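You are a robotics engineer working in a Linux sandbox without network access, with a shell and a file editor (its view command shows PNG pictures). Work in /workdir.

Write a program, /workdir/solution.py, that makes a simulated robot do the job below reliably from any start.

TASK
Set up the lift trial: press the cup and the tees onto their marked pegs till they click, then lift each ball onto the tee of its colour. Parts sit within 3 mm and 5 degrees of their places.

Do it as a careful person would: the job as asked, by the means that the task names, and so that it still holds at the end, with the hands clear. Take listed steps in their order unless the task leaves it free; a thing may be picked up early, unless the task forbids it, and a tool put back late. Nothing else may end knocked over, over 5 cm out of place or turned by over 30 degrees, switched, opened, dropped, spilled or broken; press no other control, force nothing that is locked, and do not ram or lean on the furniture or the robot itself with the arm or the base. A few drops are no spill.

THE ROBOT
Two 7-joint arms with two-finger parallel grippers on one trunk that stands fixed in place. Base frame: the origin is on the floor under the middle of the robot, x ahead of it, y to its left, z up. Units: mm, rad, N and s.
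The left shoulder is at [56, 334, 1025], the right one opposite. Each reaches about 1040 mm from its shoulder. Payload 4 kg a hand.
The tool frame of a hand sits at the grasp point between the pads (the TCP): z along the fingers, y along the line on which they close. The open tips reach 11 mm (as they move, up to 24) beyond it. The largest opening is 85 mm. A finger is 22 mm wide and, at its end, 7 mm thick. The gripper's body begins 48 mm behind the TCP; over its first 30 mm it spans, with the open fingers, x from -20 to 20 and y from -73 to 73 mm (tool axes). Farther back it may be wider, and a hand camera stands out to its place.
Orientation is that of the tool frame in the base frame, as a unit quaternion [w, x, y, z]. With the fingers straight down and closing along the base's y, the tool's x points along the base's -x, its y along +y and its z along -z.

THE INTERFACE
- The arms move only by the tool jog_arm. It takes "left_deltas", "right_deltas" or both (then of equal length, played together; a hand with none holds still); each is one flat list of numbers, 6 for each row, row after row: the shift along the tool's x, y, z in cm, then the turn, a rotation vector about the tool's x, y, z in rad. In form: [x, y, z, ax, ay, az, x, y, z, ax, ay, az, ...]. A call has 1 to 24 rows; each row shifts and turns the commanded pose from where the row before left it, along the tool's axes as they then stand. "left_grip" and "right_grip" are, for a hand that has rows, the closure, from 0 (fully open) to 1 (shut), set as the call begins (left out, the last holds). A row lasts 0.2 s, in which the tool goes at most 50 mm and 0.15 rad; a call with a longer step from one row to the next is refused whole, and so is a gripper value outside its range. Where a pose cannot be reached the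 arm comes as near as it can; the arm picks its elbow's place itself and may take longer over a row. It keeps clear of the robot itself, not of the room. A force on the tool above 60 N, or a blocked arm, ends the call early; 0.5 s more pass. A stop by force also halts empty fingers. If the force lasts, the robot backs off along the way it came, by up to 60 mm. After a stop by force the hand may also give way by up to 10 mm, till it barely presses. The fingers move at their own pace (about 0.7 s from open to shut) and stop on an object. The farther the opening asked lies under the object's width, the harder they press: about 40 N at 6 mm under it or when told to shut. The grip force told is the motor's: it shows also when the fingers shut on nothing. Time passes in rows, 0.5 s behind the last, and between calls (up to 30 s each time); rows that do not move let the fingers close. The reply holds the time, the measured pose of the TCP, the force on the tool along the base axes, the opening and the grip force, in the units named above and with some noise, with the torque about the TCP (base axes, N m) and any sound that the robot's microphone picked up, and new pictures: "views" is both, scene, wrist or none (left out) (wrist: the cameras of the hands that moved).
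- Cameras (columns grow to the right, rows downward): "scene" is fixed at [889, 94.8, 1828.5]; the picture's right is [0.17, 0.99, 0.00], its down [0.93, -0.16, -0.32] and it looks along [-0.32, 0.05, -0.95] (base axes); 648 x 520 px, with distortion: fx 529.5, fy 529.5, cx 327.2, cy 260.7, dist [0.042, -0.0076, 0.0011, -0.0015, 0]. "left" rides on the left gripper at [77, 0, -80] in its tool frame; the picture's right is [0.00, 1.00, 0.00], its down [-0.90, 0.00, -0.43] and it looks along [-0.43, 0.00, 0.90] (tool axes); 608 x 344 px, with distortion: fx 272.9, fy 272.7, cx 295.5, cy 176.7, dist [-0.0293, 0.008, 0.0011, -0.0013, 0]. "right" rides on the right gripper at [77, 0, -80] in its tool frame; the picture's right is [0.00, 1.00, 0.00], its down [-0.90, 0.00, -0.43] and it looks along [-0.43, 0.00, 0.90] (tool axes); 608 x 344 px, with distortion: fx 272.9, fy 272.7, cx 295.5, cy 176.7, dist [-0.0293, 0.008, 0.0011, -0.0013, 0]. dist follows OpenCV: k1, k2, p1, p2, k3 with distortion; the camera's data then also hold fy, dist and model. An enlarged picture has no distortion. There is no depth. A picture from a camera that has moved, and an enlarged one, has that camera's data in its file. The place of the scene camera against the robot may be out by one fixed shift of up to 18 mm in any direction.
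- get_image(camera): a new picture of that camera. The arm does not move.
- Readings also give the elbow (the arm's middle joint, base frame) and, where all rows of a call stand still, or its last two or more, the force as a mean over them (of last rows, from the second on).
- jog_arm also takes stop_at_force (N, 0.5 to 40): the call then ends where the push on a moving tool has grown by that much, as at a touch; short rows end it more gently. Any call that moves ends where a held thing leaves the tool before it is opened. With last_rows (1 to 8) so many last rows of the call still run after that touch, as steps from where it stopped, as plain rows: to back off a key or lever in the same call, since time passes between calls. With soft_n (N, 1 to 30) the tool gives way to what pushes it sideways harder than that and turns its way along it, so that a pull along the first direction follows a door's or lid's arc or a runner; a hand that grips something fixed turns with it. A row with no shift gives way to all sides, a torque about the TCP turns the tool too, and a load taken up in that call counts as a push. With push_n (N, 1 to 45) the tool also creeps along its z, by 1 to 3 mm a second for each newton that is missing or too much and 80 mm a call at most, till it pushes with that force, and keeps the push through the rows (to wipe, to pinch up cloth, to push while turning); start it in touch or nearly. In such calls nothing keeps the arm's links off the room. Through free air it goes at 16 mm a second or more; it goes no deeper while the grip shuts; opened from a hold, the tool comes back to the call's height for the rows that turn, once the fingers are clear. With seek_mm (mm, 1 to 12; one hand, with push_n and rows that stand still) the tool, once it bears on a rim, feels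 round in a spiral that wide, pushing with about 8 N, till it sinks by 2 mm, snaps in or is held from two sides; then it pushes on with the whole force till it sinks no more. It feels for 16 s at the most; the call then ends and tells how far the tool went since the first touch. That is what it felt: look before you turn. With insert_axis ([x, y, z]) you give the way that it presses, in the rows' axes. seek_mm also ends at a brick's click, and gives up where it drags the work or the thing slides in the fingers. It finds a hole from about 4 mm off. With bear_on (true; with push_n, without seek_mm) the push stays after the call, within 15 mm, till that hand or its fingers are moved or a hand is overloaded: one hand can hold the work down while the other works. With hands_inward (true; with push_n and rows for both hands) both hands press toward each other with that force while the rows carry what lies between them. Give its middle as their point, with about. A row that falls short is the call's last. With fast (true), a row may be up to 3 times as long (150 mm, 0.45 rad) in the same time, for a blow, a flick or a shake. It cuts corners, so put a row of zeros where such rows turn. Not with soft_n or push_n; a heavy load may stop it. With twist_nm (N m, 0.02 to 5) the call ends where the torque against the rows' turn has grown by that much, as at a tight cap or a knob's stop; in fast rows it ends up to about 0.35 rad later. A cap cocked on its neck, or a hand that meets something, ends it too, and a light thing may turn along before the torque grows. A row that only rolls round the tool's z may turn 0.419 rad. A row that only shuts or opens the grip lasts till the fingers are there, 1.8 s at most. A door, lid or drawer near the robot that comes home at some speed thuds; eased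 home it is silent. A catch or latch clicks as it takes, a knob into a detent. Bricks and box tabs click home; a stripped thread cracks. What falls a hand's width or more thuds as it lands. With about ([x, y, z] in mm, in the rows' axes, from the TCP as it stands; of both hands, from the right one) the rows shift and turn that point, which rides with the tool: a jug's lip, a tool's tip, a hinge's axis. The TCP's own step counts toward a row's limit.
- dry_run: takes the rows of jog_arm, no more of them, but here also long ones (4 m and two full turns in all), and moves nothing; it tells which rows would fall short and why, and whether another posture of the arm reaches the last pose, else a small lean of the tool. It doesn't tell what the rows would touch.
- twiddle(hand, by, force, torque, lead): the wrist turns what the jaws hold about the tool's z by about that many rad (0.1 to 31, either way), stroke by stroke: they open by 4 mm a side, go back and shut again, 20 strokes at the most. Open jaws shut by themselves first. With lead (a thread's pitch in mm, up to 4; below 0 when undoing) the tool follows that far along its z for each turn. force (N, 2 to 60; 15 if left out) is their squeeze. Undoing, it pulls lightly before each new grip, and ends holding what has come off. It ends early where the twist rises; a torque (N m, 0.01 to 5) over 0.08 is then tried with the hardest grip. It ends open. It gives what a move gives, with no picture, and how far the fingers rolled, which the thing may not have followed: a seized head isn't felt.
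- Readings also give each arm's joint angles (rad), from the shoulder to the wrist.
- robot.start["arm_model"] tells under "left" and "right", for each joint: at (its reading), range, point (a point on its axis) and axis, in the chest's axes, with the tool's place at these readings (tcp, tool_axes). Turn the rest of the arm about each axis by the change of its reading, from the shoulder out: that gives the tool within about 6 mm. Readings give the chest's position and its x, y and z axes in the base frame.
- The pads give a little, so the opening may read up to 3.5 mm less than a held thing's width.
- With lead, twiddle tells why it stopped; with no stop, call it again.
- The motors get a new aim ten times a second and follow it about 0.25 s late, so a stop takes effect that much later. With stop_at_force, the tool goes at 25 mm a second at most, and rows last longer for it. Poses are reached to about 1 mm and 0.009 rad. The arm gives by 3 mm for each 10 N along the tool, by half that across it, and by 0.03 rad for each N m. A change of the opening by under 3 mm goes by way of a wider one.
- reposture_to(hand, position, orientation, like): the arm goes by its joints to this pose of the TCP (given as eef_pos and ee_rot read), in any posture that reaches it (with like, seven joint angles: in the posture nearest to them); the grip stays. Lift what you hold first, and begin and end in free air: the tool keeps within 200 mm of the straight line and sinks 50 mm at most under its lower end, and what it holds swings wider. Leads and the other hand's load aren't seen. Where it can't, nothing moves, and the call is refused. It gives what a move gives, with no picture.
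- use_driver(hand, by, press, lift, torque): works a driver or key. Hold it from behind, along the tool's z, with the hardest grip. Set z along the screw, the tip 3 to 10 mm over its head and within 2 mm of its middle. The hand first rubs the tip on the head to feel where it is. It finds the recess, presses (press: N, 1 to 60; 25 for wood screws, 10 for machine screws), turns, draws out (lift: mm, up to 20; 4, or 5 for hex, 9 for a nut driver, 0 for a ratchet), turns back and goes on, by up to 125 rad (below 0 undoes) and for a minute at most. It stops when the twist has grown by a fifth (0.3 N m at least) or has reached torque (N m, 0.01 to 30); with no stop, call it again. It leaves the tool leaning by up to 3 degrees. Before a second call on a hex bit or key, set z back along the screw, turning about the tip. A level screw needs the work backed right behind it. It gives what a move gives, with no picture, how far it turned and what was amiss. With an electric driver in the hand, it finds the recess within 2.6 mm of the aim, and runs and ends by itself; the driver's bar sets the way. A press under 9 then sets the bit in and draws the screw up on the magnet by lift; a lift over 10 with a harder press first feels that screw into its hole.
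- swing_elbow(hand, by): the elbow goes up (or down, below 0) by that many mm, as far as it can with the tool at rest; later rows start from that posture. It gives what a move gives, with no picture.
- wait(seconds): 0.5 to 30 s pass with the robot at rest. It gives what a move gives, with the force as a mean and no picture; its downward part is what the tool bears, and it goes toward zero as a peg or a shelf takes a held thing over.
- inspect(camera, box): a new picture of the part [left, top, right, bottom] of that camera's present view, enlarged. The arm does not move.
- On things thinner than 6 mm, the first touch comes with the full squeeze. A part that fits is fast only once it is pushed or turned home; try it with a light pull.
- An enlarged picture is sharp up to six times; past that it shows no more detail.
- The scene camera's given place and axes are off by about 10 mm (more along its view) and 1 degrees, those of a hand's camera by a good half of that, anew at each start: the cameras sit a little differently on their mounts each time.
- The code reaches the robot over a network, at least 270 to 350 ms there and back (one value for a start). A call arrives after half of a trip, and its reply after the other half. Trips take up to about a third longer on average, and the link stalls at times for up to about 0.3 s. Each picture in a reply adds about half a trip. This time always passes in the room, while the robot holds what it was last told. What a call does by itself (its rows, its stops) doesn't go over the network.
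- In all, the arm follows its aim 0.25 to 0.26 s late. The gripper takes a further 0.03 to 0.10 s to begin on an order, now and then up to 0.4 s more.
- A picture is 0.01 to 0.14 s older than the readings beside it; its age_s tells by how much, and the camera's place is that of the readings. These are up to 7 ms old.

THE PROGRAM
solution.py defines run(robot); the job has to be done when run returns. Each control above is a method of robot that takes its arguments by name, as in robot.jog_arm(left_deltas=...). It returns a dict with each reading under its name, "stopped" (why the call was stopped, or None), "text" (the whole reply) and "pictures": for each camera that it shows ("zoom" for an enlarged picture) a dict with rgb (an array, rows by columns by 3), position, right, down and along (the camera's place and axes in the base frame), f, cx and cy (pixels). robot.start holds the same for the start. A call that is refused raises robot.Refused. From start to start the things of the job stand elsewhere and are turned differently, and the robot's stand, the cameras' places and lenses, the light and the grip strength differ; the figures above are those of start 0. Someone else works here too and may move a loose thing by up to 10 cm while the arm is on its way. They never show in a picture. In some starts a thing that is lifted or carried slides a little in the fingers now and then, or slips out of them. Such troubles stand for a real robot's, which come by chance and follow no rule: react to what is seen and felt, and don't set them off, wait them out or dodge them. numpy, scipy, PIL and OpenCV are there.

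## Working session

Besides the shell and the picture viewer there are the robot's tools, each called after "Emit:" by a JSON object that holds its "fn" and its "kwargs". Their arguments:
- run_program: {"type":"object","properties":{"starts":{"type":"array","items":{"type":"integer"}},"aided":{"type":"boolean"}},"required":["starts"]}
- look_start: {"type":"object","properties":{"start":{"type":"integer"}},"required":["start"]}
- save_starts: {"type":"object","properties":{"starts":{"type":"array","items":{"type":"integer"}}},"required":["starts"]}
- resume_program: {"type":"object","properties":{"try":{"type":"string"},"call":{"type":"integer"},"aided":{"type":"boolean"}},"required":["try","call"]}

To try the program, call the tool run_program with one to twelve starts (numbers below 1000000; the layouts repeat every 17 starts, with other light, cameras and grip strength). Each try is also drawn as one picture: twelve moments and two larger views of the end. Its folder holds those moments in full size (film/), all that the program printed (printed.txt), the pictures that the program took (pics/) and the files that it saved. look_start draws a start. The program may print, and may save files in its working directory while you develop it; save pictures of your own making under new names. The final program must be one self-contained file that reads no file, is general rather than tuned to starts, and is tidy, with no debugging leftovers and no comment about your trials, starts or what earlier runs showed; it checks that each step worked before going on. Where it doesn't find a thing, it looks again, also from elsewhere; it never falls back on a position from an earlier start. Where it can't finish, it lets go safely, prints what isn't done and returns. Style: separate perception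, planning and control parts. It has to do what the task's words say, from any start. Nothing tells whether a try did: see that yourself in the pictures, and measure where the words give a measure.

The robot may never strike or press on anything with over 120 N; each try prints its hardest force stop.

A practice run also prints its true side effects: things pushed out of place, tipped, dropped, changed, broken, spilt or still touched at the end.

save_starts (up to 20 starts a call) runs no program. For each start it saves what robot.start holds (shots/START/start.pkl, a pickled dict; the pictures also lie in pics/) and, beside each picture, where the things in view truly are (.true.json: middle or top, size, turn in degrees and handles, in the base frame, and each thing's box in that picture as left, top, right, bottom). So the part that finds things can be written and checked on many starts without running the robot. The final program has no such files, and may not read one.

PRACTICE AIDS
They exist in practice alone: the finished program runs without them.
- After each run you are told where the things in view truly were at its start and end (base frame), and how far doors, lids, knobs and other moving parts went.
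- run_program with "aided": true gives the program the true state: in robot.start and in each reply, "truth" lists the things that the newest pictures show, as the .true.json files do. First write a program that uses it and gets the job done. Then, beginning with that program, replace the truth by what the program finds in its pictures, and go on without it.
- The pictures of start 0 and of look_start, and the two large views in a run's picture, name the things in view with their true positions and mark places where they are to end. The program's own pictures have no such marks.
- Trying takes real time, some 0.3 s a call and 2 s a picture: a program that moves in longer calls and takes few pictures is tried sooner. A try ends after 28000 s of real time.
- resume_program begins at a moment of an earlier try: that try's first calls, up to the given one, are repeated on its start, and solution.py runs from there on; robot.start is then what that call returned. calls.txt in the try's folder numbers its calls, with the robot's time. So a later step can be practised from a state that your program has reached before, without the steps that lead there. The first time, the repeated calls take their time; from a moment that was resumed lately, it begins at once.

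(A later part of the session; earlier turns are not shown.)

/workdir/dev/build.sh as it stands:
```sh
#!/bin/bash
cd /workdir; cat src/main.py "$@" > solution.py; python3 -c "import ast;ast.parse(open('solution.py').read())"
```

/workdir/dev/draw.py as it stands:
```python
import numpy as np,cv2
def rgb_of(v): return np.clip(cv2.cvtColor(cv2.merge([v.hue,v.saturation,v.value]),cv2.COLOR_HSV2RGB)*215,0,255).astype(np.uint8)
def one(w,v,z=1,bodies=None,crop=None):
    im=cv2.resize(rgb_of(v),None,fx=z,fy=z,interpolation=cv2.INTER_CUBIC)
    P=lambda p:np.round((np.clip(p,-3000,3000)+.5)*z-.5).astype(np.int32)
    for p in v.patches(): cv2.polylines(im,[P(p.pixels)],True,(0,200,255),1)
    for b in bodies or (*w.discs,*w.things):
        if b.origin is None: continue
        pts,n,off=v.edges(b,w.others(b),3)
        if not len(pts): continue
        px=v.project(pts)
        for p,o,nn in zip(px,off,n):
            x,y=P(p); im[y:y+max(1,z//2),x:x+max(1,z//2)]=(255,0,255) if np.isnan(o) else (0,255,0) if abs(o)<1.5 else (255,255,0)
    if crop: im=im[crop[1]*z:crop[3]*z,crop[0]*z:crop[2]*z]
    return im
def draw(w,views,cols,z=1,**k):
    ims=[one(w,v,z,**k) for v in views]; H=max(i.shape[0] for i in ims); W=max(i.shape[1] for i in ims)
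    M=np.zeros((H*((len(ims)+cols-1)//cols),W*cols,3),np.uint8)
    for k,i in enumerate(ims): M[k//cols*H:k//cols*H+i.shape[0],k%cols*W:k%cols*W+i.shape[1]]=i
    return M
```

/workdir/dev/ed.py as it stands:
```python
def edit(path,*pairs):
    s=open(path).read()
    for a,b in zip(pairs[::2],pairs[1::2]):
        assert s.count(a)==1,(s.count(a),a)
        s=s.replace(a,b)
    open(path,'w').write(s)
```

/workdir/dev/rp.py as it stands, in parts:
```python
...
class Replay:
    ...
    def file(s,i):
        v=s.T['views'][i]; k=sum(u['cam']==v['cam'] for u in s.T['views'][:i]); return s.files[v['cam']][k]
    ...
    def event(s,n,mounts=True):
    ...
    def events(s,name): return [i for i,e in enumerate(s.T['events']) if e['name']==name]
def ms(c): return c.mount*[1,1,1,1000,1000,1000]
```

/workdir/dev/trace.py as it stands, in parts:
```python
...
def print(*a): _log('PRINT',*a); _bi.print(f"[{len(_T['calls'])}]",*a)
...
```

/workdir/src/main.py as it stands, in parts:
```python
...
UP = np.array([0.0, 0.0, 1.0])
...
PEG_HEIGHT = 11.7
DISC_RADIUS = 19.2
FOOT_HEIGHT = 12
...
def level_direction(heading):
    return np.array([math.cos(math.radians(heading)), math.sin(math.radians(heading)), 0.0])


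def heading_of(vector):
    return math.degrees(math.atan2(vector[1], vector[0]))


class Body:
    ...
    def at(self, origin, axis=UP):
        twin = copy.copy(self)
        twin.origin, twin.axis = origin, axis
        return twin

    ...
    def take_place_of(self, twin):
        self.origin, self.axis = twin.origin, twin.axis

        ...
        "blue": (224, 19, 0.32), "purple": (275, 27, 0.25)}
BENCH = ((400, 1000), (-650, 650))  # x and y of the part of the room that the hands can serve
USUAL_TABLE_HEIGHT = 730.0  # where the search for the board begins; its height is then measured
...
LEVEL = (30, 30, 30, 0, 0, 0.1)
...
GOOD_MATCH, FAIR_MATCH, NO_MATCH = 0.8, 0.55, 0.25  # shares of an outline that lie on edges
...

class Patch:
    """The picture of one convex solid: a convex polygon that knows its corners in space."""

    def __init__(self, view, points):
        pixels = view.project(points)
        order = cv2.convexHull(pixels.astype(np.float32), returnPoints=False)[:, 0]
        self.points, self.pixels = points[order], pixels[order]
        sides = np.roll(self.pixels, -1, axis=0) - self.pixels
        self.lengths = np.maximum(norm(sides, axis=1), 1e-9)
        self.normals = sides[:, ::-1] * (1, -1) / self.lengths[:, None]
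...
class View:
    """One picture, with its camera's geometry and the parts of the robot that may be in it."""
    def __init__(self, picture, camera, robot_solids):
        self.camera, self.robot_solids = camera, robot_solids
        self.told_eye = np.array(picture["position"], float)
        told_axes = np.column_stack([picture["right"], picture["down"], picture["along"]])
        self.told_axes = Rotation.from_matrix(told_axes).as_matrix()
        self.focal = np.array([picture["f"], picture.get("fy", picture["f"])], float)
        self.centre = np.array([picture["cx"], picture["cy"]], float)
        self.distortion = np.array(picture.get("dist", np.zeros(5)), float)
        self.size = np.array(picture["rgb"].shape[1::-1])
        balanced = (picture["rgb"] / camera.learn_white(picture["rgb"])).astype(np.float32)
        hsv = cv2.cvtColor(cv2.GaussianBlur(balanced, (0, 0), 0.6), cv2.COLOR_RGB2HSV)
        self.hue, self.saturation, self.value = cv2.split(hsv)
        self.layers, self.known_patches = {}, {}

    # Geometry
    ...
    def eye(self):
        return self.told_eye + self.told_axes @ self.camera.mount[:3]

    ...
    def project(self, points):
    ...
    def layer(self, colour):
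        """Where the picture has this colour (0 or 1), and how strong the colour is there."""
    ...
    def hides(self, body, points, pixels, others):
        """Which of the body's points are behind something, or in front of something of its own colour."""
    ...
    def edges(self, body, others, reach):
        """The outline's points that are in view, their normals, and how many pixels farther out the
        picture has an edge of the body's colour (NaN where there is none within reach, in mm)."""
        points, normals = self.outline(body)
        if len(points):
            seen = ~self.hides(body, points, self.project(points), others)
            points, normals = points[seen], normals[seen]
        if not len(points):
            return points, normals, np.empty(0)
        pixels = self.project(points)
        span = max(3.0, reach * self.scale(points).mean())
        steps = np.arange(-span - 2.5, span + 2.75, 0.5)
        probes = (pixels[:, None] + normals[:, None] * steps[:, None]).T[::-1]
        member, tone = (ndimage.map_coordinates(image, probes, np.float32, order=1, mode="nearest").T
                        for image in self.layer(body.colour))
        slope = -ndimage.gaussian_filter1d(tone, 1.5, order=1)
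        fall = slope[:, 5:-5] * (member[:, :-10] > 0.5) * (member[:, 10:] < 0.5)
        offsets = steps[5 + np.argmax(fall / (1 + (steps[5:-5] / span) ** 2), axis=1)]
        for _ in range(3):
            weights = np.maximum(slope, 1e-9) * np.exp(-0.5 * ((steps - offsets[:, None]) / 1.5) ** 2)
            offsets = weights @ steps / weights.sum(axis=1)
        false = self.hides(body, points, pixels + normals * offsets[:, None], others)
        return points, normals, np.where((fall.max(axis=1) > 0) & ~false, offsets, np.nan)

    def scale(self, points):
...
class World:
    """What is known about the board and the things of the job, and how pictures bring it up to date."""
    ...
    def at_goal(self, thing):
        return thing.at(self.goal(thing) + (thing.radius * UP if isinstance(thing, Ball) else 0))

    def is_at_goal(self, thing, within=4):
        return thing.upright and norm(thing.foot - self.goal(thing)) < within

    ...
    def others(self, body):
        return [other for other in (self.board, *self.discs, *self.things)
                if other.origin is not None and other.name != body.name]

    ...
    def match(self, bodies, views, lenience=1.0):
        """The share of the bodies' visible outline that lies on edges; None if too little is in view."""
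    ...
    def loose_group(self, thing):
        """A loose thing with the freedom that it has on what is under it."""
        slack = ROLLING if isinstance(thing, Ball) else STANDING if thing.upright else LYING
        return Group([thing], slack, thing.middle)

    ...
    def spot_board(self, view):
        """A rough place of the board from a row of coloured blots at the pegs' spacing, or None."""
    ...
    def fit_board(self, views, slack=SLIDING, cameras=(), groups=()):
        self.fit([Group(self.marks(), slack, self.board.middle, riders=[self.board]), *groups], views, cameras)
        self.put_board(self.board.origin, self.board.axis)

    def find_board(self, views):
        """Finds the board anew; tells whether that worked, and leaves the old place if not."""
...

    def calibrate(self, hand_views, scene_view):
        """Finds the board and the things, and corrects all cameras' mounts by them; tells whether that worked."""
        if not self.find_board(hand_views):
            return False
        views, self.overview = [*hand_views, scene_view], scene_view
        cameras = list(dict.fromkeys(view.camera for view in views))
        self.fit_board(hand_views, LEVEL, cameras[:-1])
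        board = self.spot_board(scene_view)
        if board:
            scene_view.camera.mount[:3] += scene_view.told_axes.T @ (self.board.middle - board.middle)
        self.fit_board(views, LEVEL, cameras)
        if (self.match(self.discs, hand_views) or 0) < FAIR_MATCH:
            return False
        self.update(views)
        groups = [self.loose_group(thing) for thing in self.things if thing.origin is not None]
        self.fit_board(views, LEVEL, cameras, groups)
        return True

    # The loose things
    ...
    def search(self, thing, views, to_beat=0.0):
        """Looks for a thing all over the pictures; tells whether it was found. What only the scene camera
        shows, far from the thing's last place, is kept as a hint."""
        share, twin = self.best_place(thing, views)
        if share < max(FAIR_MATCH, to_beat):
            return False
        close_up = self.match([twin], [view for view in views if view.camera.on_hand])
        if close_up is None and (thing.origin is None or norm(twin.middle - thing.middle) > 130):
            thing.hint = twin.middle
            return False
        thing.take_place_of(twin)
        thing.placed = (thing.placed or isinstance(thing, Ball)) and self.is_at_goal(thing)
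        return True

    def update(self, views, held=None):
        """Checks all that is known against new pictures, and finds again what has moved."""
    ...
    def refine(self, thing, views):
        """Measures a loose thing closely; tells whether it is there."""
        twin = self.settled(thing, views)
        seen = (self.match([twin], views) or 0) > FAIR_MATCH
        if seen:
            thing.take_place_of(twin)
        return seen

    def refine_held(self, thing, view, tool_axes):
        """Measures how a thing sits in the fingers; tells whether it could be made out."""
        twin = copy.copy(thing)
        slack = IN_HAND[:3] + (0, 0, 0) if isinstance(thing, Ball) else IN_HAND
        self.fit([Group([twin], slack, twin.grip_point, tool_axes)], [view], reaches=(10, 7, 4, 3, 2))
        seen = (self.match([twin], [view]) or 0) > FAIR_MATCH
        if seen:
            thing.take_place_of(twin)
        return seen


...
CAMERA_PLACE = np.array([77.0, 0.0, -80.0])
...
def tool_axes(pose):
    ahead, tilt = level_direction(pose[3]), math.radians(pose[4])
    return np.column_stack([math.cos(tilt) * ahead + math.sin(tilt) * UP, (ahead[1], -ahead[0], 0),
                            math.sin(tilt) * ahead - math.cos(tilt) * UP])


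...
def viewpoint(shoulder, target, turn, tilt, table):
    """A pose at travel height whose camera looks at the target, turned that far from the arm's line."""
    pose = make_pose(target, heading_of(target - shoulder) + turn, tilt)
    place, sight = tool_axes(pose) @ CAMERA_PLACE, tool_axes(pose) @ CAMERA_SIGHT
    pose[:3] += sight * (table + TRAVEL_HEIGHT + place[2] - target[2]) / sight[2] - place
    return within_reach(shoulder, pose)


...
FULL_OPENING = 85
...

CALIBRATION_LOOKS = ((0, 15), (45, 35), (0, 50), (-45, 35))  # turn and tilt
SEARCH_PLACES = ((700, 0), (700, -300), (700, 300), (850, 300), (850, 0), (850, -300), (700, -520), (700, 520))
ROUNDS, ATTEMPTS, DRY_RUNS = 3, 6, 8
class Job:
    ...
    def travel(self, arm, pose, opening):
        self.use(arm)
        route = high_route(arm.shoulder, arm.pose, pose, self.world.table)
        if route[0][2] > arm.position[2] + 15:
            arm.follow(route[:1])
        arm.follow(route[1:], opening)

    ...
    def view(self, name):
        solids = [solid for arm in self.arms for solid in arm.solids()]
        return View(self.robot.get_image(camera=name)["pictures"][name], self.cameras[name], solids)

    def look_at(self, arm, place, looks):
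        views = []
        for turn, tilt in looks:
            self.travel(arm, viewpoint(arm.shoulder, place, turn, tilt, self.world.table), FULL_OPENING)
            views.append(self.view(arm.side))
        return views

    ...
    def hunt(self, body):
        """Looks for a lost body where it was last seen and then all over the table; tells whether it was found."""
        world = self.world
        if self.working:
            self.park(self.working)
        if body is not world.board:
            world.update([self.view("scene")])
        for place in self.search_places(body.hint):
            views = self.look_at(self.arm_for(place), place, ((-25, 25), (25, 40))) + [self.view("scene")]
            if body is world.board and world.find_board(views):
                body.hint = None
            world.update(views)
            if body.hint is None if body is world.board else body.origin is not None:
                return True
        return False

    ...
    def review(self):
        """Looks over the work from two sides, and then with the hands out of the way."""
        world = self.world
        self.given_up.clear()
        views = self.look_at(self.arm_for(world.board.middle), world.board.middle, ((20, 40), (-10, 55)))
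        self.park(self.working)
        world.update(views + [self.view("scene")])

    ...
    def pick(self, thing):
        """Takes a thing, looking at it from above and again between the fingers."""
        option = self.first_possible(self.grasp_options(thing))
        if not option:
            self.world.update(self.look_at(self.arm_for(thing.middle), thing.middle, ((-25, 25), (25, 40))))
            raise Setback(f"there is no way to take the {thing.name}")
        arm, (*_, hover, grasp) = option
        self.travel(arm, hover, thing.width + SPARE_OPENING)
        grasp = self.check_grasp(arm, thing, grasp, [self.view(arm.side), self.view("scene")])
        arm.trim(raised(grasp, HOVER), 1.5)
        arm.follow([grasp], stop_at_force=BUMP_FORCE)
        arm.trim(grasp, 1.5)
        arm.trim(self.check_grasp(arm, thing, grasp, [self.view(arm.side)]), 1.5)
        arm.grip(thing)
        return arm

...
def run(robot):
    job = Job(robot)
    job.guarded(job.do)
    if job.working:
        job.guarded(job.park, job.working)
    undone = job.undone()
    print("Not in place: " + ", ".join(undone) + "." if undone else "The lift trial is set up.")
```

```bash
cd /workdir && cat > /tmp/e1.py <<'EOF'
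from rp import *
R=Replay('010_start0')
print(len(R.T['views']),[ (i,v['cam']) for i,v in enumerate(R.T['views'])][:14])
ref={'right':np.array([4.5,-0.4,-3.1,.0064,.0028,-.0019]),'left':np.array([-3.6,-1.2,6.1,.0063,-.0021,-.0019])}
# look at profile across the edge of a ball in a close view
for n in (54,78):
    w,a,k=R.event(n); th,vs=a; v=vs[0]
    rgb=np.array(Image.open(R.file(v.id)).convert('RGB')).astype(np.float32)
    pts,nr,off=v.edges(th,w.others(th),5)
    px=v.project(pts)+nr*np.nan_to_num(off)[:,None]
    ok=np.isfinite(off)
    st=np.arange(-5,5.1,1)
    for sel in (slice(0,12),slice(len(px)//2,len(px)//2+12)):
        pr=(px[sel][:,None]+nr[sel][:,None]*st[:,None]).T[::-1]
        print(th.name)
        for c in range(3): print(np.round(ndimage.map_coordinates(rgb[...,c],pr,order=1).T.mean(0)))
EOF
dev/py /tmp/e1.py
```

```text
79 [(0, 'scene'), (1, 'left'), (2, 'left'), (3, 'left'), (4, 'left'), (5, 'right'), (6, 'right'), (7, 'right'), (8, 'right'), (9, 'scene'), (10, 'right'), (11, 'scene'), (12, 'right'), (13, 'right')]
red ball
[103. 100.  97.  93.  88.  78.  68.  64.  63.  62.  62.]
[35. 35. 35. 37. 40. 41. 40. 42. 43. 43. 42.]
[31. 31. 32. 33. 34. 32. 27. 27. 27. 27. 26.]
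red ball
[60. 58. 57. 56. 56. 57. 61. 66. 70. 70. 70.]
[26. 26. 26. 27. 28. 31. 37. 45. 49. 50. 50.]
[21. 21. 21. 21. 22. 24. 27. 30. 31. 31. 31.]
blue ball
[32. 32. 32. 32. 34. 39. 49. 60. 68. 76. 89.]
[47. 46. 44. 42. 42. 42. 44. 48. 51. 56. 66.]
[94. 89. 85. 81. 75. 66. 53. 43. 36. 35. 42.]
blue ball
[45. 44. 43. 43. 43. 39. 28. 28. 32. 34. 35.]
[63. 61. 58. 56. 53. 44. 29. 26. 28. 29. 30.]
[110. 106. 100.  94.  85.  67.  43.  32.  32.  33.  34.]
```

```bash
cd /workdir && cat > /tmp/e2.py <<'EOF'
from rp import *
import main
R=Replay('010_start0')
MODE=sys.argv[1]
_i=View.__init__
def init(s,pic,cam,sol):
    _i(s,pic,cam,sol); b=(pic['rgb']/np.median(cam.whites,axis=0)).astype(np.float32)
    s.rgb=cv2.GaussianBlur(b**(2.2 if 'lin' in MODE else 1),(0,0),0.6)
View.__init__=init
old=View.edges
def edges(self,body,others,reach):
    points,normals,offsets=old(self,body,others,reach)
    if MODE=='old' or not len(points): return points,normals,offsets
    pixels=self.project(points); o=np.nan_to_num(offsets)
    win=np.arange(-3,3.1,0.5)
    pr=(pixels[:,None]+normals[:,None]*(o[:,None,None]+win[:,None])).T[::-1]
    col=np.stack([ndimage.map_coordinates(self.rgb[...,c],pr,order=1,mode='nearest').T for c in range(3)],-1)
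    con=col[:,2]-col[:,-3]
    tone=(col*con[:,None]).sum(-1)
    slope=-ndimage.gaussian_filter1d(tone,1.0,order=1)
    d=np.zeros(len(o))
    for _ in range(3):
        wt=np.maximum(slope,1e-9)*np.exp(-.5*((win-d[:,None])/1.2)**2); d=wt@win/wt.sum(1)
    return points,normals,offsets+d
View.edges=edges
w,a,k=R.event(R.events('calibrate')[0],mounts=False)
hv,sv=a
w.find_board(hv)
for c in ('left','right'):
    vs=[v for v in hv if v.camera.name==c]
    for _ in range(2): w.fit_board(vs,LEVEL,[R.cams[c]])
    print(c,ms(R.cams[c]),w.board.origin,w.board.axis, 'swell',[round(float(np.nanmean(np.concatenate([v.edges(d,w.others(d),2)[2] for v in vs]))),2) for d in w.discs])
M={c:R.cams[c].mount.copy() for c in R.cams}
for n in sorted(R.events('refine')+R.events('refine_held')):
    w,a,k=R.event(n,mounts=False); th=a[0]; t=R.e['truth'].get(th.name)
    if R.e['name']=='refine':
        v=a[1][0]; w.refine(th,a[1])
    else:
        v=a[1]; w.refine_held(*a)
    if t: print(n,R.e['name'],th.name,v.camera.name,np.round(th.middle-t['centre'],1),'swell %.2f'%np.nanmean(v.edges(th,w.others(th),2)[2]))
EOF
for m in old gam lin; do dev/py /tmp/e2.py $m > /tmp/o_$m.txt; done; head -2 /tmp/o_*.txt; paste <(tail -n +3 /tmp/o_old.txt | awk '{printf "%-70s\n",$0}') <(tail -n +3 /tmp/o_gam.txt | sed 's/.*\[/[/' | awk '{printf "%-32s\n",$0}') <(tail -n +3 /tmp/o_lin.txt | sed 's/.*\[/[/')
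```

```text
==> /tmp/o_gam.txt <==
left [-3.85 -0.78  5.93  7.73 -1.25 -1.77] [746.73 156.47 740.48] [ 0. -1.  0.] swell [0.04, 0.06, 0.01, -0.01, 0.01]
right [ 4.65 -0.32 -3.31  4.54  3.78 -0.4 ] [746.78 156.66 741.5 ] [-0.01 -1.    0.  ] swell [-0.02, 0.03, -0.02, -0.01, 0.01]

==> /tmp/o_lin.txt <==
left [-4.1  -0.44  5.31  8.86 -0.55  1.07] [747.16 156.49 740.61] [ 0. -1.  0.] swell [-0.18, -0.12, -0.13, -0.24, -0.18]
right [ 4.61 -0.43 -3.79  4.26  3.91 -1.2 ] [746.69 156.72 741.49] [-0. -1.  0.] swell [-0.22, -0.11, -0.14, -0.23, -0.17]

==> /tmp/o_old.txt <==
left [-3.57 -1.24  6.13  6.33 -2.1  -1.95] [746.72 156.47 740.45] [ 0. -1.  0.] swell [0.04, 0.04, 0.06, -0.0, 0.12]
right [ 4.97 -0.62 -3.2   3.7   2.8  -3.59] [746.34 156.71 741.57] [-0. -1.  0.] swell [0.02, 0.02, 0.03, -0.01, 0.11]
5 refine cup right [ 0.3 -0.7 -0.6] swell 0.01                        	[ 0.  -0.4 -0.6] swell -0.01    	[ 0.  -0.4 -0. ] swell 0.12
7 refine cup right [ 0.1 -0.8 -0.6] swell 0.02                        	[-0.2 -0.5 -0.6] swell 0.03     	[-0.1 -0.5  0. ] swell 0.12
8 refine_held cup right [ 0.1 -0.7 -0.9] swell -0.00                  	[-0.2 -0.4 -0.8] swell 0.00     	[-0.  -0.4 -0. ] swell 0.00
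12 refine red tee right [ 0.   0.5 -1.1] swell -0.11                  	[-0.1  0.4 -1.1] swell -0.02    	[ 0.1  0.5 -1. ] swell 0.05
14 refine red tee right [-0.1  0.3 -1.2] swell -0.13                  	[-0.2 -0.  -1.4] swell -0.20    	[-0.2 -0.  -1.3] swell -0.27
15 refine_held red tee right [-0.1 -0.7 -2. ] swell -0.07             	[-0.3 -0.5 -1.3] swell -0.03    	[-0.2 -0.4 -0.5] swell 0.03
19 refine yellow tee right [-0.5  0.5 -0.6] swell -0.02               	[-0.8  0.7 -0.6] swell -0.07    	[-0.9  0.8 -0.5] swell 0.06
21 refine yellow tee right [-0.6  0.3 -0.6] swell -0.04               	[-1.   0.5 -0.8] swell -0.12    	[-1.   0.6 -0.7] swell -0.10
22 refine_held yellow tee right [-0.6 -0.3 -1.6] swell 0.01           	[-0.9 -0.  -1.4] swell 0.02     	[-1.1  0.  -1.4] swell 0.02
26 refine green tee right [-0.   0.3 -1.2] swell -0.27                	[-0.4  0.3 -1.1] swell -0.03    	[-0.4  0.2 -0.9] swell 0.14
28 refine green tee right [-0.   0.3 -1.6] swell -0.22                	[-0.3  0.4 -1. ] swell 0.03     	[-0.3  0.4 -0.6] swell 0.19
29 refine_held green tee right [ 0.2  0.2 -1.6] swell -0.00           	[-0.1  0.3 -0.8] swell 0.07     	[-0.2  0.2 -0.5] swell 0.10
33 refine blue tee right [-0.2  0.1 -0.7] swell -0.21                 	[-0.5  0.3 -0.6] swell -0.05    	[-0.6  0.3 -0.4] swell 0.11
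35 refine blue tee right [-0.2 -0.2 -1.2] swell -0.30                 	[-0.5  0.  -0.6] swell -0.02    	[-0.6  0.  -0.3] swell 0.09
36 refine_held blue tee right [ 0.   0.  -2.7] swell -0.01            	[-0.1  0.3 -1.3] swell 0.02     	[-0.2  0.3 -0.7] swell 0.02
40 refine purple tee right [-0.5  0.2 -1.2] swell -0.21               	[-0.8  0.4 -1.1] swell -0.05    	[-0.9  0.4 -1. ] swell 0.12
42 refine purple tee right [-0.7 -0.2 -1.7] swell -0.36               	[-1.   0.1 -1.1] swell -0.00    	[-1.   0.2 -0.7] swell 0.13
43 refine_held purple tee right [-0.   0.2 -2.7] swell -0.03          	[-0.4  0.5 -1.8] swell 0.03     	[-0.4  0.5 -1.1] swell 0.04
48 refine cup right [ 0.   0.5 -0.3] swell -0.02                      	[-0.3  0.6 -0.3] swell -0.02    	[-0.5  0.5 -0.2] swell 0.02
50 refine cup right [ 0.   0.4 -0.3] swell -0.01                      	[-0.4  0.6 -0.3] swell -0.00    	[-0.5  0.4  0.1] swell 0.09
52 refine red ball left [ 0.8 -0.9 -2.8] swell 0.01                   	[ 0.7 -0.6 -2.7] swell 0.01     	[ 0.8 -0.2 -1.8] swell -0.00
54 refine red ball left [ 0.7 -1.5 -2.2] swell -0.06                  	[ 0.7 -1.1 -2. ] swell 0.00     	[ 0.7 -0.7 -1.5] swell -0.02
55 refine_held red ball left [ 0.9 -1.4 -1.7] swell -0.15             	[ 0.9 -1.  -1.1] swell 0.00     	[ 0.9 -0.6 -0.3] swell 0.00
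60 refine yellow ball left [ 0.1 -1.8 -1.4] swell -0.01               	[ 0.2 -1.3 -1.6] swell -0.00    	[ 0.3 -0.9 -1.2] swell -0.00
62 refine yellow ball left [ 0.1 -1.9 -2.1] swell -0.05               	[ 0.1 -1.4 -1.4] swell -0.05    	[ 0.2 -1.  -1. ] swell -0.04
63 refine_held yellow ball left [ 0.5 -1.2 -1.6] swell -0.26          	[ 0.5 -0.8 -1. ] swell -0.04    	[ 0.4 -0.4 -0.4] swell -0.05
68 refine green ball left [ 0.8 -1.  -4.4] swell -0.01                	[ 0.8 -0.8 -2.5] swell -0.00    	[ 0.7 -0.6 -1.2] swell -0.00
70 refine green ball left [ 1.1 -1.4 -2.7] swell -0.00                	[ 0.9 -1.3 -1.7] swell 0.00     	[ 0.6 -1.1 -1.1] swell -0.02
71 refine_held green ball left [ 0.9 -1.3 -3. ] swell -0.07           	[ 0.9 -1.  -1.8] swell -0.06    	[ 0.8 -0.6 -1.1] swell 0.03
76 refine blue ball left [ 0.9 -1.1 -6.8] swell -0.01                 	[ 1.3 -0.7 -3.2] swell -0.00    	[ 1.1 -0.4 -2.4] swell -0.00
78 refine blue ball left [ 1.9 -1.1 -3.1] swell 0.01                  	[ 1.9 -0.9 -1.8] swell 0.00     	[ 1.6 -0.7 -1.3] swell -0.02
79 refine_held blue ball left [ 0.1 -1.  -2.9] swell -0.09            	[ 0.1 -0.8 -1.1] swell -0.00    	[ 0.  -0.4 -0.4] swell -0.00
84 refine purple ball left [ 1.2 -1.3 -5.5] swell -0.01               	[ 1.5 -0.9 -2.7] swell -0.00    	[ 1.3 -0.6 -2.3] swell -0.02
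86 refine purple ball left [ 1.6 -1.  -3.1] swell -0.00               	[ 1.5 -0.7 -1.9] swell -0.01    	[ 1.2 -0.5 -1.6] swell -0.02
87 refine_held purple ball left [ 0.8 -2.1 -3.5] swell -0.18          	[ 0.7 -1.8 -1.7] swell -0.06    	[ 0.6 -1.4 -1.1] swell -0.02
```

```bash
cd /workdir && cat > /tmp/e3.py <<'EOF'
from rp import *
import itertools
def cam(pose):
    A=tool_axes(pose); eye=pose[:3]+A@CAMERA_PLACE
    C=A@np.array([[0,1,0],[-.9028,0,-.43],[-.43,0,.9028]]).T
    return eye,C
def cov(sh,looks,b0=np.array([745,157,741.3]),ax=np.array([0,-1.,0])):
    D=np.array([b0+ax*58*i for i in range(5)]); mid=b0+150*ax
    H=np.diag(1/np.array([6,6,6,.01,.01,.01,30,30,30,.1])**2)
    for turn,tilt,al,ac,rise in looks:
        tgt=mid+ax*al+np.cross(UP,ax)*ac
        pose=viewpoint(sh,tgt,turn,tilt,730+rise); eye,C=cam(pose)
        def proj(x):
            e=eye+C@x[:3]; Cx=C@cv2.Rodrigues(x[3:6])[0]
            P=(D-mid)@cv2.Rodrigues(UP*x[9])[0].T+mid+x[6:9]
            L=(P-e)@Cx; return (273*L[:,:2]/L[:,2:])
        p0=proj(np.zeros(10)); ok=(abs(p0)<[280,155]).all(1)
        J=np.stack([((proj(np.eye(10)[i]*1e-5)-p0)/1e-5)[ok].ravel() for i in range(10)],1)
        if not ok.any(): continue
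        # view's own pose noise
        S=0.1**2*np.eye(len(J))+J[:,:6]@np.diag([.1,.1,.1,.0004,.0004,.0004])**2@J[:,:6].T
        H+=J.T@np.linalg.solve(S,J)
    S=np.linalg.inv(H)
    p=np.array([[0,1,0],[-.9028,0,-.43],[-.43,0,.9028]])@(np.array([0,0,10])-CAMERA_PLACE)
    G=np.hstack([np.eye(3),-np.array([[0,-p[2],p[1]],[p[2],0,-p[0]],[-p[1],p[0],0]])])
    return np.sqrt(np.diag(G@S[:6,:6]@G.T)),np.sqrt(np.diag(S))*[1,1,1,1e3,1e3,1e3,1,1,1,1e3]
sets={'now':[(0,15,0,0,0),(45,35,0,0,0),(0,50,0,0,0),(-45,35,0,0,0)],
'ends':[(0,15,0,0,0),(45,35,-90,0,0),(0,50,0,0,0),(-45,35,90,0,0)],
'ends2':[(0,15,0,0,0),(45,35,90,0,0),(0,50,0,0,0),(-45,35,-90,0,0)],
'wide':[(0,5,0,0,0),(60,35,0,0,0),(0,60,0,0,0),(-60,35,0,0,0)],
'across':[(0,15,0,100,0),(45,35,0,-100,0),(0,50,0,100,0),(-45,35,0,-100,0)],
'across2':[(0,15,0,-100,0),(45,35,0,100,0),(0,50,0,-100,0),(-45,35,0,100,0)],
'across3':[(0,15,0,-100,0),(45,35,0,0,0),(0,50,0,100,0),(-45,35,0,0,0)],
'across4':[(0,15,0,100,0),(45,35,0,0,0),(0,50,0,-100,0),(-45,35,0,0,0)],
'high':[(0,15,0,0,0),(45,35,0,0,0),(0,50,0,0,0),(-45,35,0,0,0),(0,30,0,0,200)],
'two':[(0,15,0,0,0),(45,35,0,0,0),(0,50,0,0,0),(-45,35,0,0,0),(0,30,0,110,0),(0,30,0,-110,0)],
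}
for k,l in sets.items():
    print(k.ljust(8),*[cov(np.array([56,s*334,1025.]),l) for s in (1,)],cov(np.array([56,-334,1025.]),l)[0])
EOF
dev/py /tmp/e3.py
```

```text
now      (array([0.46, 0.5 , 0.42]), array([0.58, 0.73, 0.43, 2.1 , 1.64, 4.96, 0.17, 0.17, 0.43, 5.05])) [0.49 0.43 0.43]
ends     (array([0.37, 0.6 , 0.43]), array([0.55, 0.88, 0.46, 2.59, 1.37, 2.95, 0.15, 0.29, 0.43, 3.02])) [0.29 0.36 0.43]
ends2    (array([0.89, 0.47, 0.42]), array([0.88, 0.62, 0.42, 1.62, 1.24, 4.34, 0.19, 0.56, 0.43, 4.43])) [0.72 0.5  0.42]
wide     (array([0.31, 0.36, 0.27]), array([0.42, 0.54, 0.28, 1.63, 1.21, 1.59, 0.13, 0.14, 0.3 , 1.62])) [0.37 0.35 0.28]
across   (array([0.33, 0.32, 0.4 ]), array([0.45, 0.44, 0.4 , 1.21, 1.18, 1.12, 0.18, 0.19, 0.41, 1.19])) [0.3  0.37 0.41]
across2  (array([0.27, 0.34, 0.44]), array([0.35, 0.48, 0.45, 1.37, 0.9 , 1.03, 0.17, 0.17, 0.45, 1.1 ])) [0.3  0.28 0.45]
across3  (array([0.29, 0.38, 0.44]), array([0.38, 0.55, 0.45, 1.63, 1.05, 1.39, 0.17, 0.17, 0.47, 1.41])) [0.29 0.34 0.45]
across4  (array([0.4 , 0.44, 0.62]), array([0.55, 0.64, 0.63, 1.81, 1.53, 3.23, 0.17, 0.17, 0.64, 3.33])) [0.36 0.39 0.69]
high     (array([0.36, 0.32, 0.41]), array([0.4 , 0.44, 0.42, 1.14, 1.05, 4.9 , 0.17, 0.17, 0.41, 4.98])) [0.37 0.3  0.42]
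two      (array([0.29, 0.32, 0.41]), array([0.39, 0.44, 0.42, 1.21, 1.04, 1.15, 0.17, 0.17, 0.41, 1.21])) [0.29 0.3  0.42]
```

```bash
cd /workdir && cat > /tmp/ed1.py <<'EOF'
from ed import edit
edit('/workdir/src/main.py',
'DISC_RADIUS = 19.2','DISC_RADIUS = 19',
'''        self.hue, self.saturation, self.value = cv2.split(hsv)
''','''        self.hue, self.saturation, self.value = cv2.split(hsv)
        self.light = cv2.split(cv2.GaussianBlur(balanced ** GAMMA, (0, 0), 0.6))
''',
'''BENCH = ((400''','''GAMMA = 2.2
BENCH = ((400''',
'''        probes = (pixels[:, None] + normals[:, None] * steps[:, None]).T[::-1]
        member, tone = (ndimage.map_coordinates(image, probes, np.float32, order=1, mode="nearest").T
                        for image in self.layer(body.colour))
        slope = -ndimage.gaussian_filter1d(tone, 1.5, order=1)
        fall = slope[:, 5:-5] * (member[:, :-10] > 0.5) * (member[:, 10:] < 0.5)
        offsets = steps[5 + np.argmax(fall / (1 + (steps[5:-5] / span) ** 2), axis=1)]
        for _ in range(3):
            weights = np.maximum(slope, 1e-9) * np.exp(-0.5 * ((steps - offsets[:, None]) / 1.5) ** 2)
            offsets = weights @ steps / weights.sum(axis=1)
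        false = self.hides(body, points, pixels + normals * offsets[:, None], others)
        return points, normals, np.where((fall.max(axis=1) > 0) & ~false, offsets, np.nan)
''','''        member, tone = profiles(self.layer(body.colour), pixels, normals, steps)
        fall = -ndimage.gaussian_filter1d(tone, 1.5, order=1)[:, 5:-5]
        fall *= (member[:, :-10] > 0.5) & (member[:, 10:] < 0.5)
        offsets = steps[5 + np.argmax(fall / (1 + (steps[5:-5] / span) ** 2), axis=1)]
        offsets += self.to_steepest(pixels + normals * offsets[:, None], normals)
        false = self.hides(body, points, pixels + normals * offsets[:, None], others)
        return points, normals, np.where((fall.max(axis=1) > 0) & ~false, offsets, np.nan)

    def to_steepest(self, pixels, normals):
        """How far it is from pixels near an edge, along the normals, to where the light changes most."""
        steps = np.arange(-3, 3.25, 0.5)
        light = profiles(self.light, pixels, normals, steps)
        contrast = light[..., -3] - light[..., 2]
        slope = np.maximum(ndimage.gaussian_filter1d((light * contrast[..., None]).sum(axis=0), 1, order=1), 1e-9)
        shifts = np.zeros(len(pixels))
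        for _ in range(3):
            weights = slope * np.exp(-0.5 * ((steps - shifts[:, None]) / 1.2) ** 2)
            shifts = weights @ steps / weights.sum(axis=1)
        return shifts
''',
'''class Patch:
''','''def profiles(images, pixels, normals, steps):
    """The values of each image at these steps along the normal of each pixel."""
    probes = (pixels[:, None] + normals[:, None] * steps[:, None]).T[::-1]
    return np.array([ndimage.map_coordinates(image, probes, float, order=1, mode="nearest").T for image in images])


class Patch:
''',
'''        views, self.overview = [*hand_views, scene_view], scene_view
        cameras = list(dict.fromkeys(view.camera for view in views))
        self.fit_board(hand_views, LEVEL, cameras[:-1])
        board = self.spot_board(scene_view)
        if board:
            scene_view.camera.mount[:3] += scene_view.told_axes.T @ (self.board.middle - board.middle)
        self.fit_board(views, LEVEL, cameras)
        if (self.match(self.discs, hand_views) or 0) < FAIR_MATCH:
            return False
        self.update(views)
        groups = [self.loose_group(thing) for thing in self.things if thing.origin is not None]
        self.fit_board(views, LEVEL, cameras, groups)
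        return True
''','''        for camera, views in itertools.groupby(hand_views, lambda view: view.camera):
            self.fit_board(list(views), LEVEL, [camera])
        self.fit_board(hand_views, LEVEL)
        if (self.match(self.discs, hand_views) or 0) < FAIR_MATCH:
            return False
        views, self.overview = [*hand_views, scene_view], scene_view
        board = self.spot_board(scene_view)
        if board:
            scene_view.camera.mount[:3] += scene_view.told_axes.T @ (self.board.middle - board.middle)
        self.fit_board(views, LEVEL, [scene_view.camera])
        self.update(views)
        groups = [self.loose_group(thing) for thing in self.things if thing.origin is not None]
        self.fit_board(views, LEVEL, [scene_view.camera], groups)
        return True
''',
'''        thing.take_place_of(twin)
        thing.placed = (thing.placed or isinstance(thing, Ball)) and self.is_at_goal(thing)
        return True
''','''        thing.placed = (thing.placed or isinstance(thing, Ball)) and self.is_at_goal(twin, within=15)
        thing.take_place_of(self.at_goal(thing) if thing.placed else twin)
        return True
''',
'''CALIBRATION_LOOKS = ((0, 15), (45, 35), (0, 50), (-45, 35))  # turn and tilt
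''','''# Looks at a place: the hand's turn and tilt, and how far beyond the place its camera aims.
CALIBRATION_LOOKS = ((0, 15, -90), (45, 35, 90), (0, 50, -90), (-45, 35, 90))
SEARCH_LOOKS = ((-25, 25, 0), (25, 40, 0))
REVIEW_LOOKS = ((20, 40, 0), (-10, 55, 0))
''',
'''        for turn, tilt in looks:
            self.travel(arm, viewpoint(arm.shoulder, place, turn, tilt, self.world.table), FULL_OPENING)
''','''        for turn, tilt, beyond in looks:
            target = place + beyond * level_direction(heading_of(place - arm.shoulder))
            self.travel(arm, viewpoint(arm.shoulder, target, turn, tilt, self.world.table), FULL_OPENING)
''',
'place, ((-25, 25), (25, 40))) + [self','place, SEARCH_LOOKS) + [self',
'world.board.middle, ((20, 40), (-10, 55)))','world.board.middle, REVIEW_LOOKS)',
'thing.middle, ((-25, 25), (25, 40))))','thing.middle, SEARCH_LOOKS))',
)
EOF
dev/py /tmp/ed1.py && cat > /tmp/e4.py <<'EOF'
from rp import *
R=Replay('010_start0')
w,a,k=R.event(R.events('calibrate')[0],mounts=False)
t=time.time(); print(w.calibrate(*a),time.time()-t)
for c in R.cams.values(): print(c.name,ms(c))
print(w.board.origin,w.board.axis)
for th in w.things:
    t=R.e['truth'].get(th.name)
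    print(th.name,None if th.origin is None else th.middle-t['centre'] if t else th.middle, None if th.origin is None else w.match([th],a[0]), None if th.origin is None else w.match([th],[a[1]]))
EOF
dev/py /tmp/e4.py
```

```text
True 42.833351612091064
right [ 4.55 -0.33 -3.46  4.5   4.05 -0.44]
left [-3.97 -0.51  5.7   8.62 -0.92 -0.57]
scene [-3.91  6.41  3.68 -7.87  4.04  8.11]
[746.84 156.59 741.05] [-0. -1.  0.]
red ball [ 0.16  0.54 -0.57] 0.8965683745126465 0.9159101370562552
yellow ball [ 0.38  0.42 -0.71] 0.9278940989440677 0.8569688455210202
green ball [-0.61 -0.53  0.43] 0.8881278693330911 0.9354127222356388
blue ball [-0.76 -1.18  0.97] 0.9176292485287768 0.881516419324329
purple ball [ 0.21  1.1  -1.11] 0.9443417554124384 0.9457308872606837
cup [ 1.45 -1.79 -1.86] 0.7730270875022194 0.8585385505665253
red tee [ 0.29 -0.52 -0.79] 0.9418682197996288 0.9598554619610357
yellow tee [-0.32  0.05 -0.77] 0.929532747985344 0.9364168321321643
green tee [ 0.5  -0.24 -0.54] 0.897491651447591 0.9433415017505256
blue tee [ 1.53 -1.   -1.66] 0.775961723131147 0.9672366671866296
purple tee [ 2.04  0.36 -1.24] 0.7489822191176313 0.9697701191305312
```

```bash
cd /workdir && cat > /tmp/e5.py <<'EOF'
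from rp import *
import cProfile,pstats
R=Replay('010_start0')
w,a,k=R.event(R.events('calibrate')[0],mounts=False)
bp=World.best_place
def f(s,th,vs):
    t=time.time(); r=bp(s,th,vs); print(th.name,round(r[0],2),round(time.time()-t,1)); return r
World.best_place=f
cProfile.run('w.calibrate(*a)','/tmp/p'); pstats.Stats('/tmp/p').sort_stats('cumtime').print_stats(22)
EOF
dev/py /tmp/e5.py | cut -c1-150
```

```text
red ball 0.91 1.0
yellow ball 0.92 0.9
green ball 0.91 1.3
blue ball 0.91 1.2
purple ball 0.94 1.1
cup 0.77 36.9
red tee 0.94 1.0
yellow tee 0.93 0.7
green tee 0.9 1.7
blue tee 0.79 6.4
purple tee 0.78 4.4
Mon Dec 21 19:25:37 2026    /tmp/p

         13736157 function calls in 65.697 seconds

   Ordered by: cumulative time
   List reduced from 299 to 22 due to restriction <22>

   ncalls  tottime  percall  cumtime  percall filename:lineno(function)
        1    0.000    0.000   65.697   65.697 {built-in method builtins.exec}
        1    0.000    0.000   65.697   65.697 <string>:1(<module>)
        1    0.000    0.000   65.697   65.697 /workdir/src/main.py:625(calibrate)
        1    0.000    0.000   57.148   57.148 /workdir/src/main.py:699(update)
       11    0.000    0.000   56.961    5.178 /workdir/src/main.py:685(search)
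       11    0.001    0.000   56.681    5.153 /tmp/e5.py:6(f)
       11    0.045    0.004   56.680    5.153 /workdir/src/main.py:664(best_place)
     9657    1.536    0.000   50.663    0.005 /workdir/src/main.py:414(edges)
      666    0.252    0.000   34.244    0.051 /workdir/src/main.py:545(match)
       14    0.002    0.000   30.325    2.166 {method 'sort' of 'list' objects}
      587    0.009    0.000   30.323    0.052 /workdir/src/main.py:675(<lambda>)
     9657    0.717    0.000   22.760    0.002 /workdir/src/main.py:385(outline)
       71    0.310    0.004   20.239    0.285 /workdir/src/main.py:554(fit)
   206443    1.147    0.000   16.732    0.000 /workdir/src/main.py:333(patches)
       65    0.002    0.000   12.329    0.190 /workdir/src/main.py:582(settled)
    58842    6.442    0.000   11.000    0.000 /workdir/src/main.py:314(project)
    15970    1.503    0.000    9.291    0.001 /workdir/src/main.py:246(profiles)
    18990    1.366    0.000    9.132    0.000 /workdir/src/main.py:255(__init__)
        6    0.001    0.000    7.928    1.321 /workdir/src/main.py:609(fit_board)
    16160    1.130    0.000    7.291    0.000 /workdir/src/main.py:400(hides)
     9090    0.020    0.000    6.651    0.001 /workdir/src/main.py:672(<genexpr>)
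```

```bash
cd /workdir && cat >> /tmp/e4.py <<'EOF'
vs=a[0]+[a[1]]
for th in w.discs+w.things:
    t=R.e['truth'].get(th.name)
    tw=th.at(th.origin+(t['centre']-th.middle)) if t else th
    row=[]
    for v in vs:
        pts,nr,off=v.edges(tw,w.others(tw),5); ok=np.isfinite(off)
        if ok.sum()<14: row.append('     -     '); continue
        s=np.linalg.lstsq(nr[ok],off[ok],rcond=None)[0]; row.append('%5.1f,%5.1f'%tuple(s))
    print(th.name.ljust(12),' | '.join(row))
Image.fromarray(draw(w,vs[:8],2,1)).save('/workdir/v/a.png')
EOF
dev/py /tmp/e4.py | tail -16
```

```text
red disc       0.3, -0.2 |   0.2,  0.2 |   0.2, -0.0 |  -0.1, -0.0 |  -0.3, -0.1 |  -0.1, -0.2 |  -0.2, -0.2 |  -0.3,  0.1 |  -0.0, -0.0
yellow disc    0.2, -0.5 |   0.2, -0.1 |   0.1, -0.1 |  -0.2, -0.1 |  -0.3,  0.1 |  -0.2, -0.1 |  -0.3, -0.1 |  -0.1,  0.2 |  -0.0,  0.1
green disc     0.1, -0.6 |   0.1, -0.2 |   0.0, -0.3 |  -0.4, -0.2 |  -0.4,  0.4 |  -0.4, -0.0 |  -0.3,  0.1 |   0.1,  0.3 |  -0.1,  0.2
blue disc     -0.1, -0.7 |   0.1, -0.4 |  -0.1, -0.4 |  -0.6, -0.2 |  -0.4,  0.6 |  -0.5,  0.1 |  -0.2,  0.2 |   0.2,  0.5 |  -0.1,  0.1
purple disc   -0.3, -0.8 |   0.1, -0.6 |  -0.2, -0.4 |  -0.7, -0.1 |  -0.4,  0.8 |  -0.6,  0.3 |  -0.2,  0.4 |   0.3,  0.6 |  -0.1,  0.1
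red ball       0.4, -0.1 |   0.5,  0.6 |  -0.0,  0.4 |      -      |   0.4, -1.2 |      -      |   0.2, -0.7 |  -0.1, -1.2 |   0.3,  0.1
yellow ball       -      |   0.7,  0.6 |   1.2, -0.0 |      -      |  -0.1, -0.7 |      -      |   0.1, -0.7 |  -0.3, -0.5 |  -0.3, -0.3
green ball        -      |  -0.3,  1.0 |      -      |      -      |      -      |      -      |  -0.2, -0.7 |      -      |   0.2, -0.3
blue ball      1.5,  0.4 |   0.1,  1.2 |      -      |      -      |      -      |      -      |  -0.1, -0.4 |      -      |   0.2, -0.5
purple ball    0.4,  0.2 |   0.0,  0.5 |   0.2,  0.5 |      -      |  -0.3, -0.6 |      -      |  -0.2, -0.7 |  -0.6, -0.2 |   0.4,  0.0
cup           -1.4, -3.1 |   1.8, -1.0 |  -0.9, -1.0 |  -2.4, -0.5 |  -0.7,  0.0 |      -      |      -      |  -0.4,  0.9 |  -0.6,  1.2
red tee        0.2, -1.6 |   0.5, -0.6 |   0.4, -0.5 |  -0.6, -0.7 |  -0.1,  0.1 |   0.1,  0.4 |   0.2,  0.6 |   0.2,  0.3 |  -0.3,  0.5
yellow tee     0.4, -0.9 |   0.4, -0.1 |   0.3, -0.0 |   0.3,  0.2 |  -0.7, -0.1 |  -0.2,  0.2 |  -0.3,  0.7 |  -0.1,  0.6 |   0.3,  0.2
green tee      0.1, -1.7 |   1.0, -0.6 |   0.1, -1.0 |  -1.6, -1.0 |  -0.7, -0.2 |  -0.1, -0.5 |  -0.1,  0.4 |  -0.4,  0.4 |  -0.1,  0.5
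blue tee      -1.7, -1.7 |   0.1, -2.2 |  -1.5, -0.7 |  -1.6,  0.2 |  -0.4,  0.8 |      -      |   0.1,  0.4 |   0.3,  0.6 |   0.2,  0.9
purple tee    -2.0, -1.5 |   0.2, -2.0 |  -2.3, -0.4 |      -      |      -      |      -      |      -      |   0.4,  1.1 |   0.2,  0.9
```

View /workdir/v/a.png

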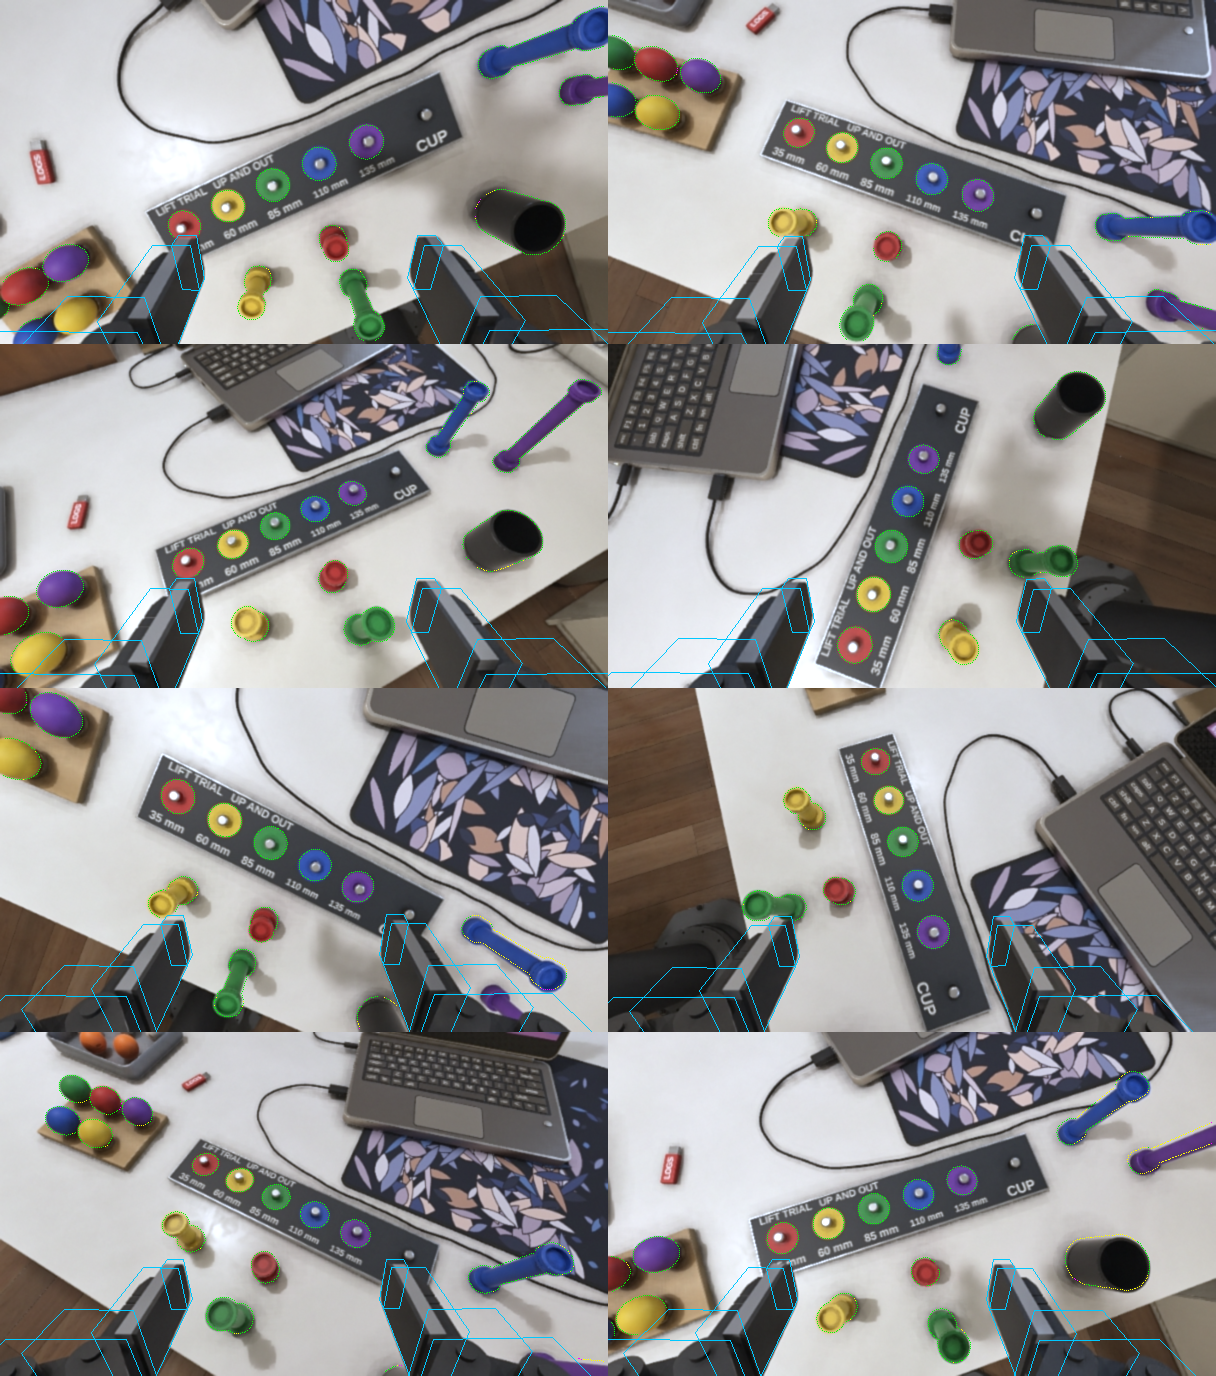

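```bash
cd /workdir && dev/build.sh dev/trace.py
```

```text
(no output)
```

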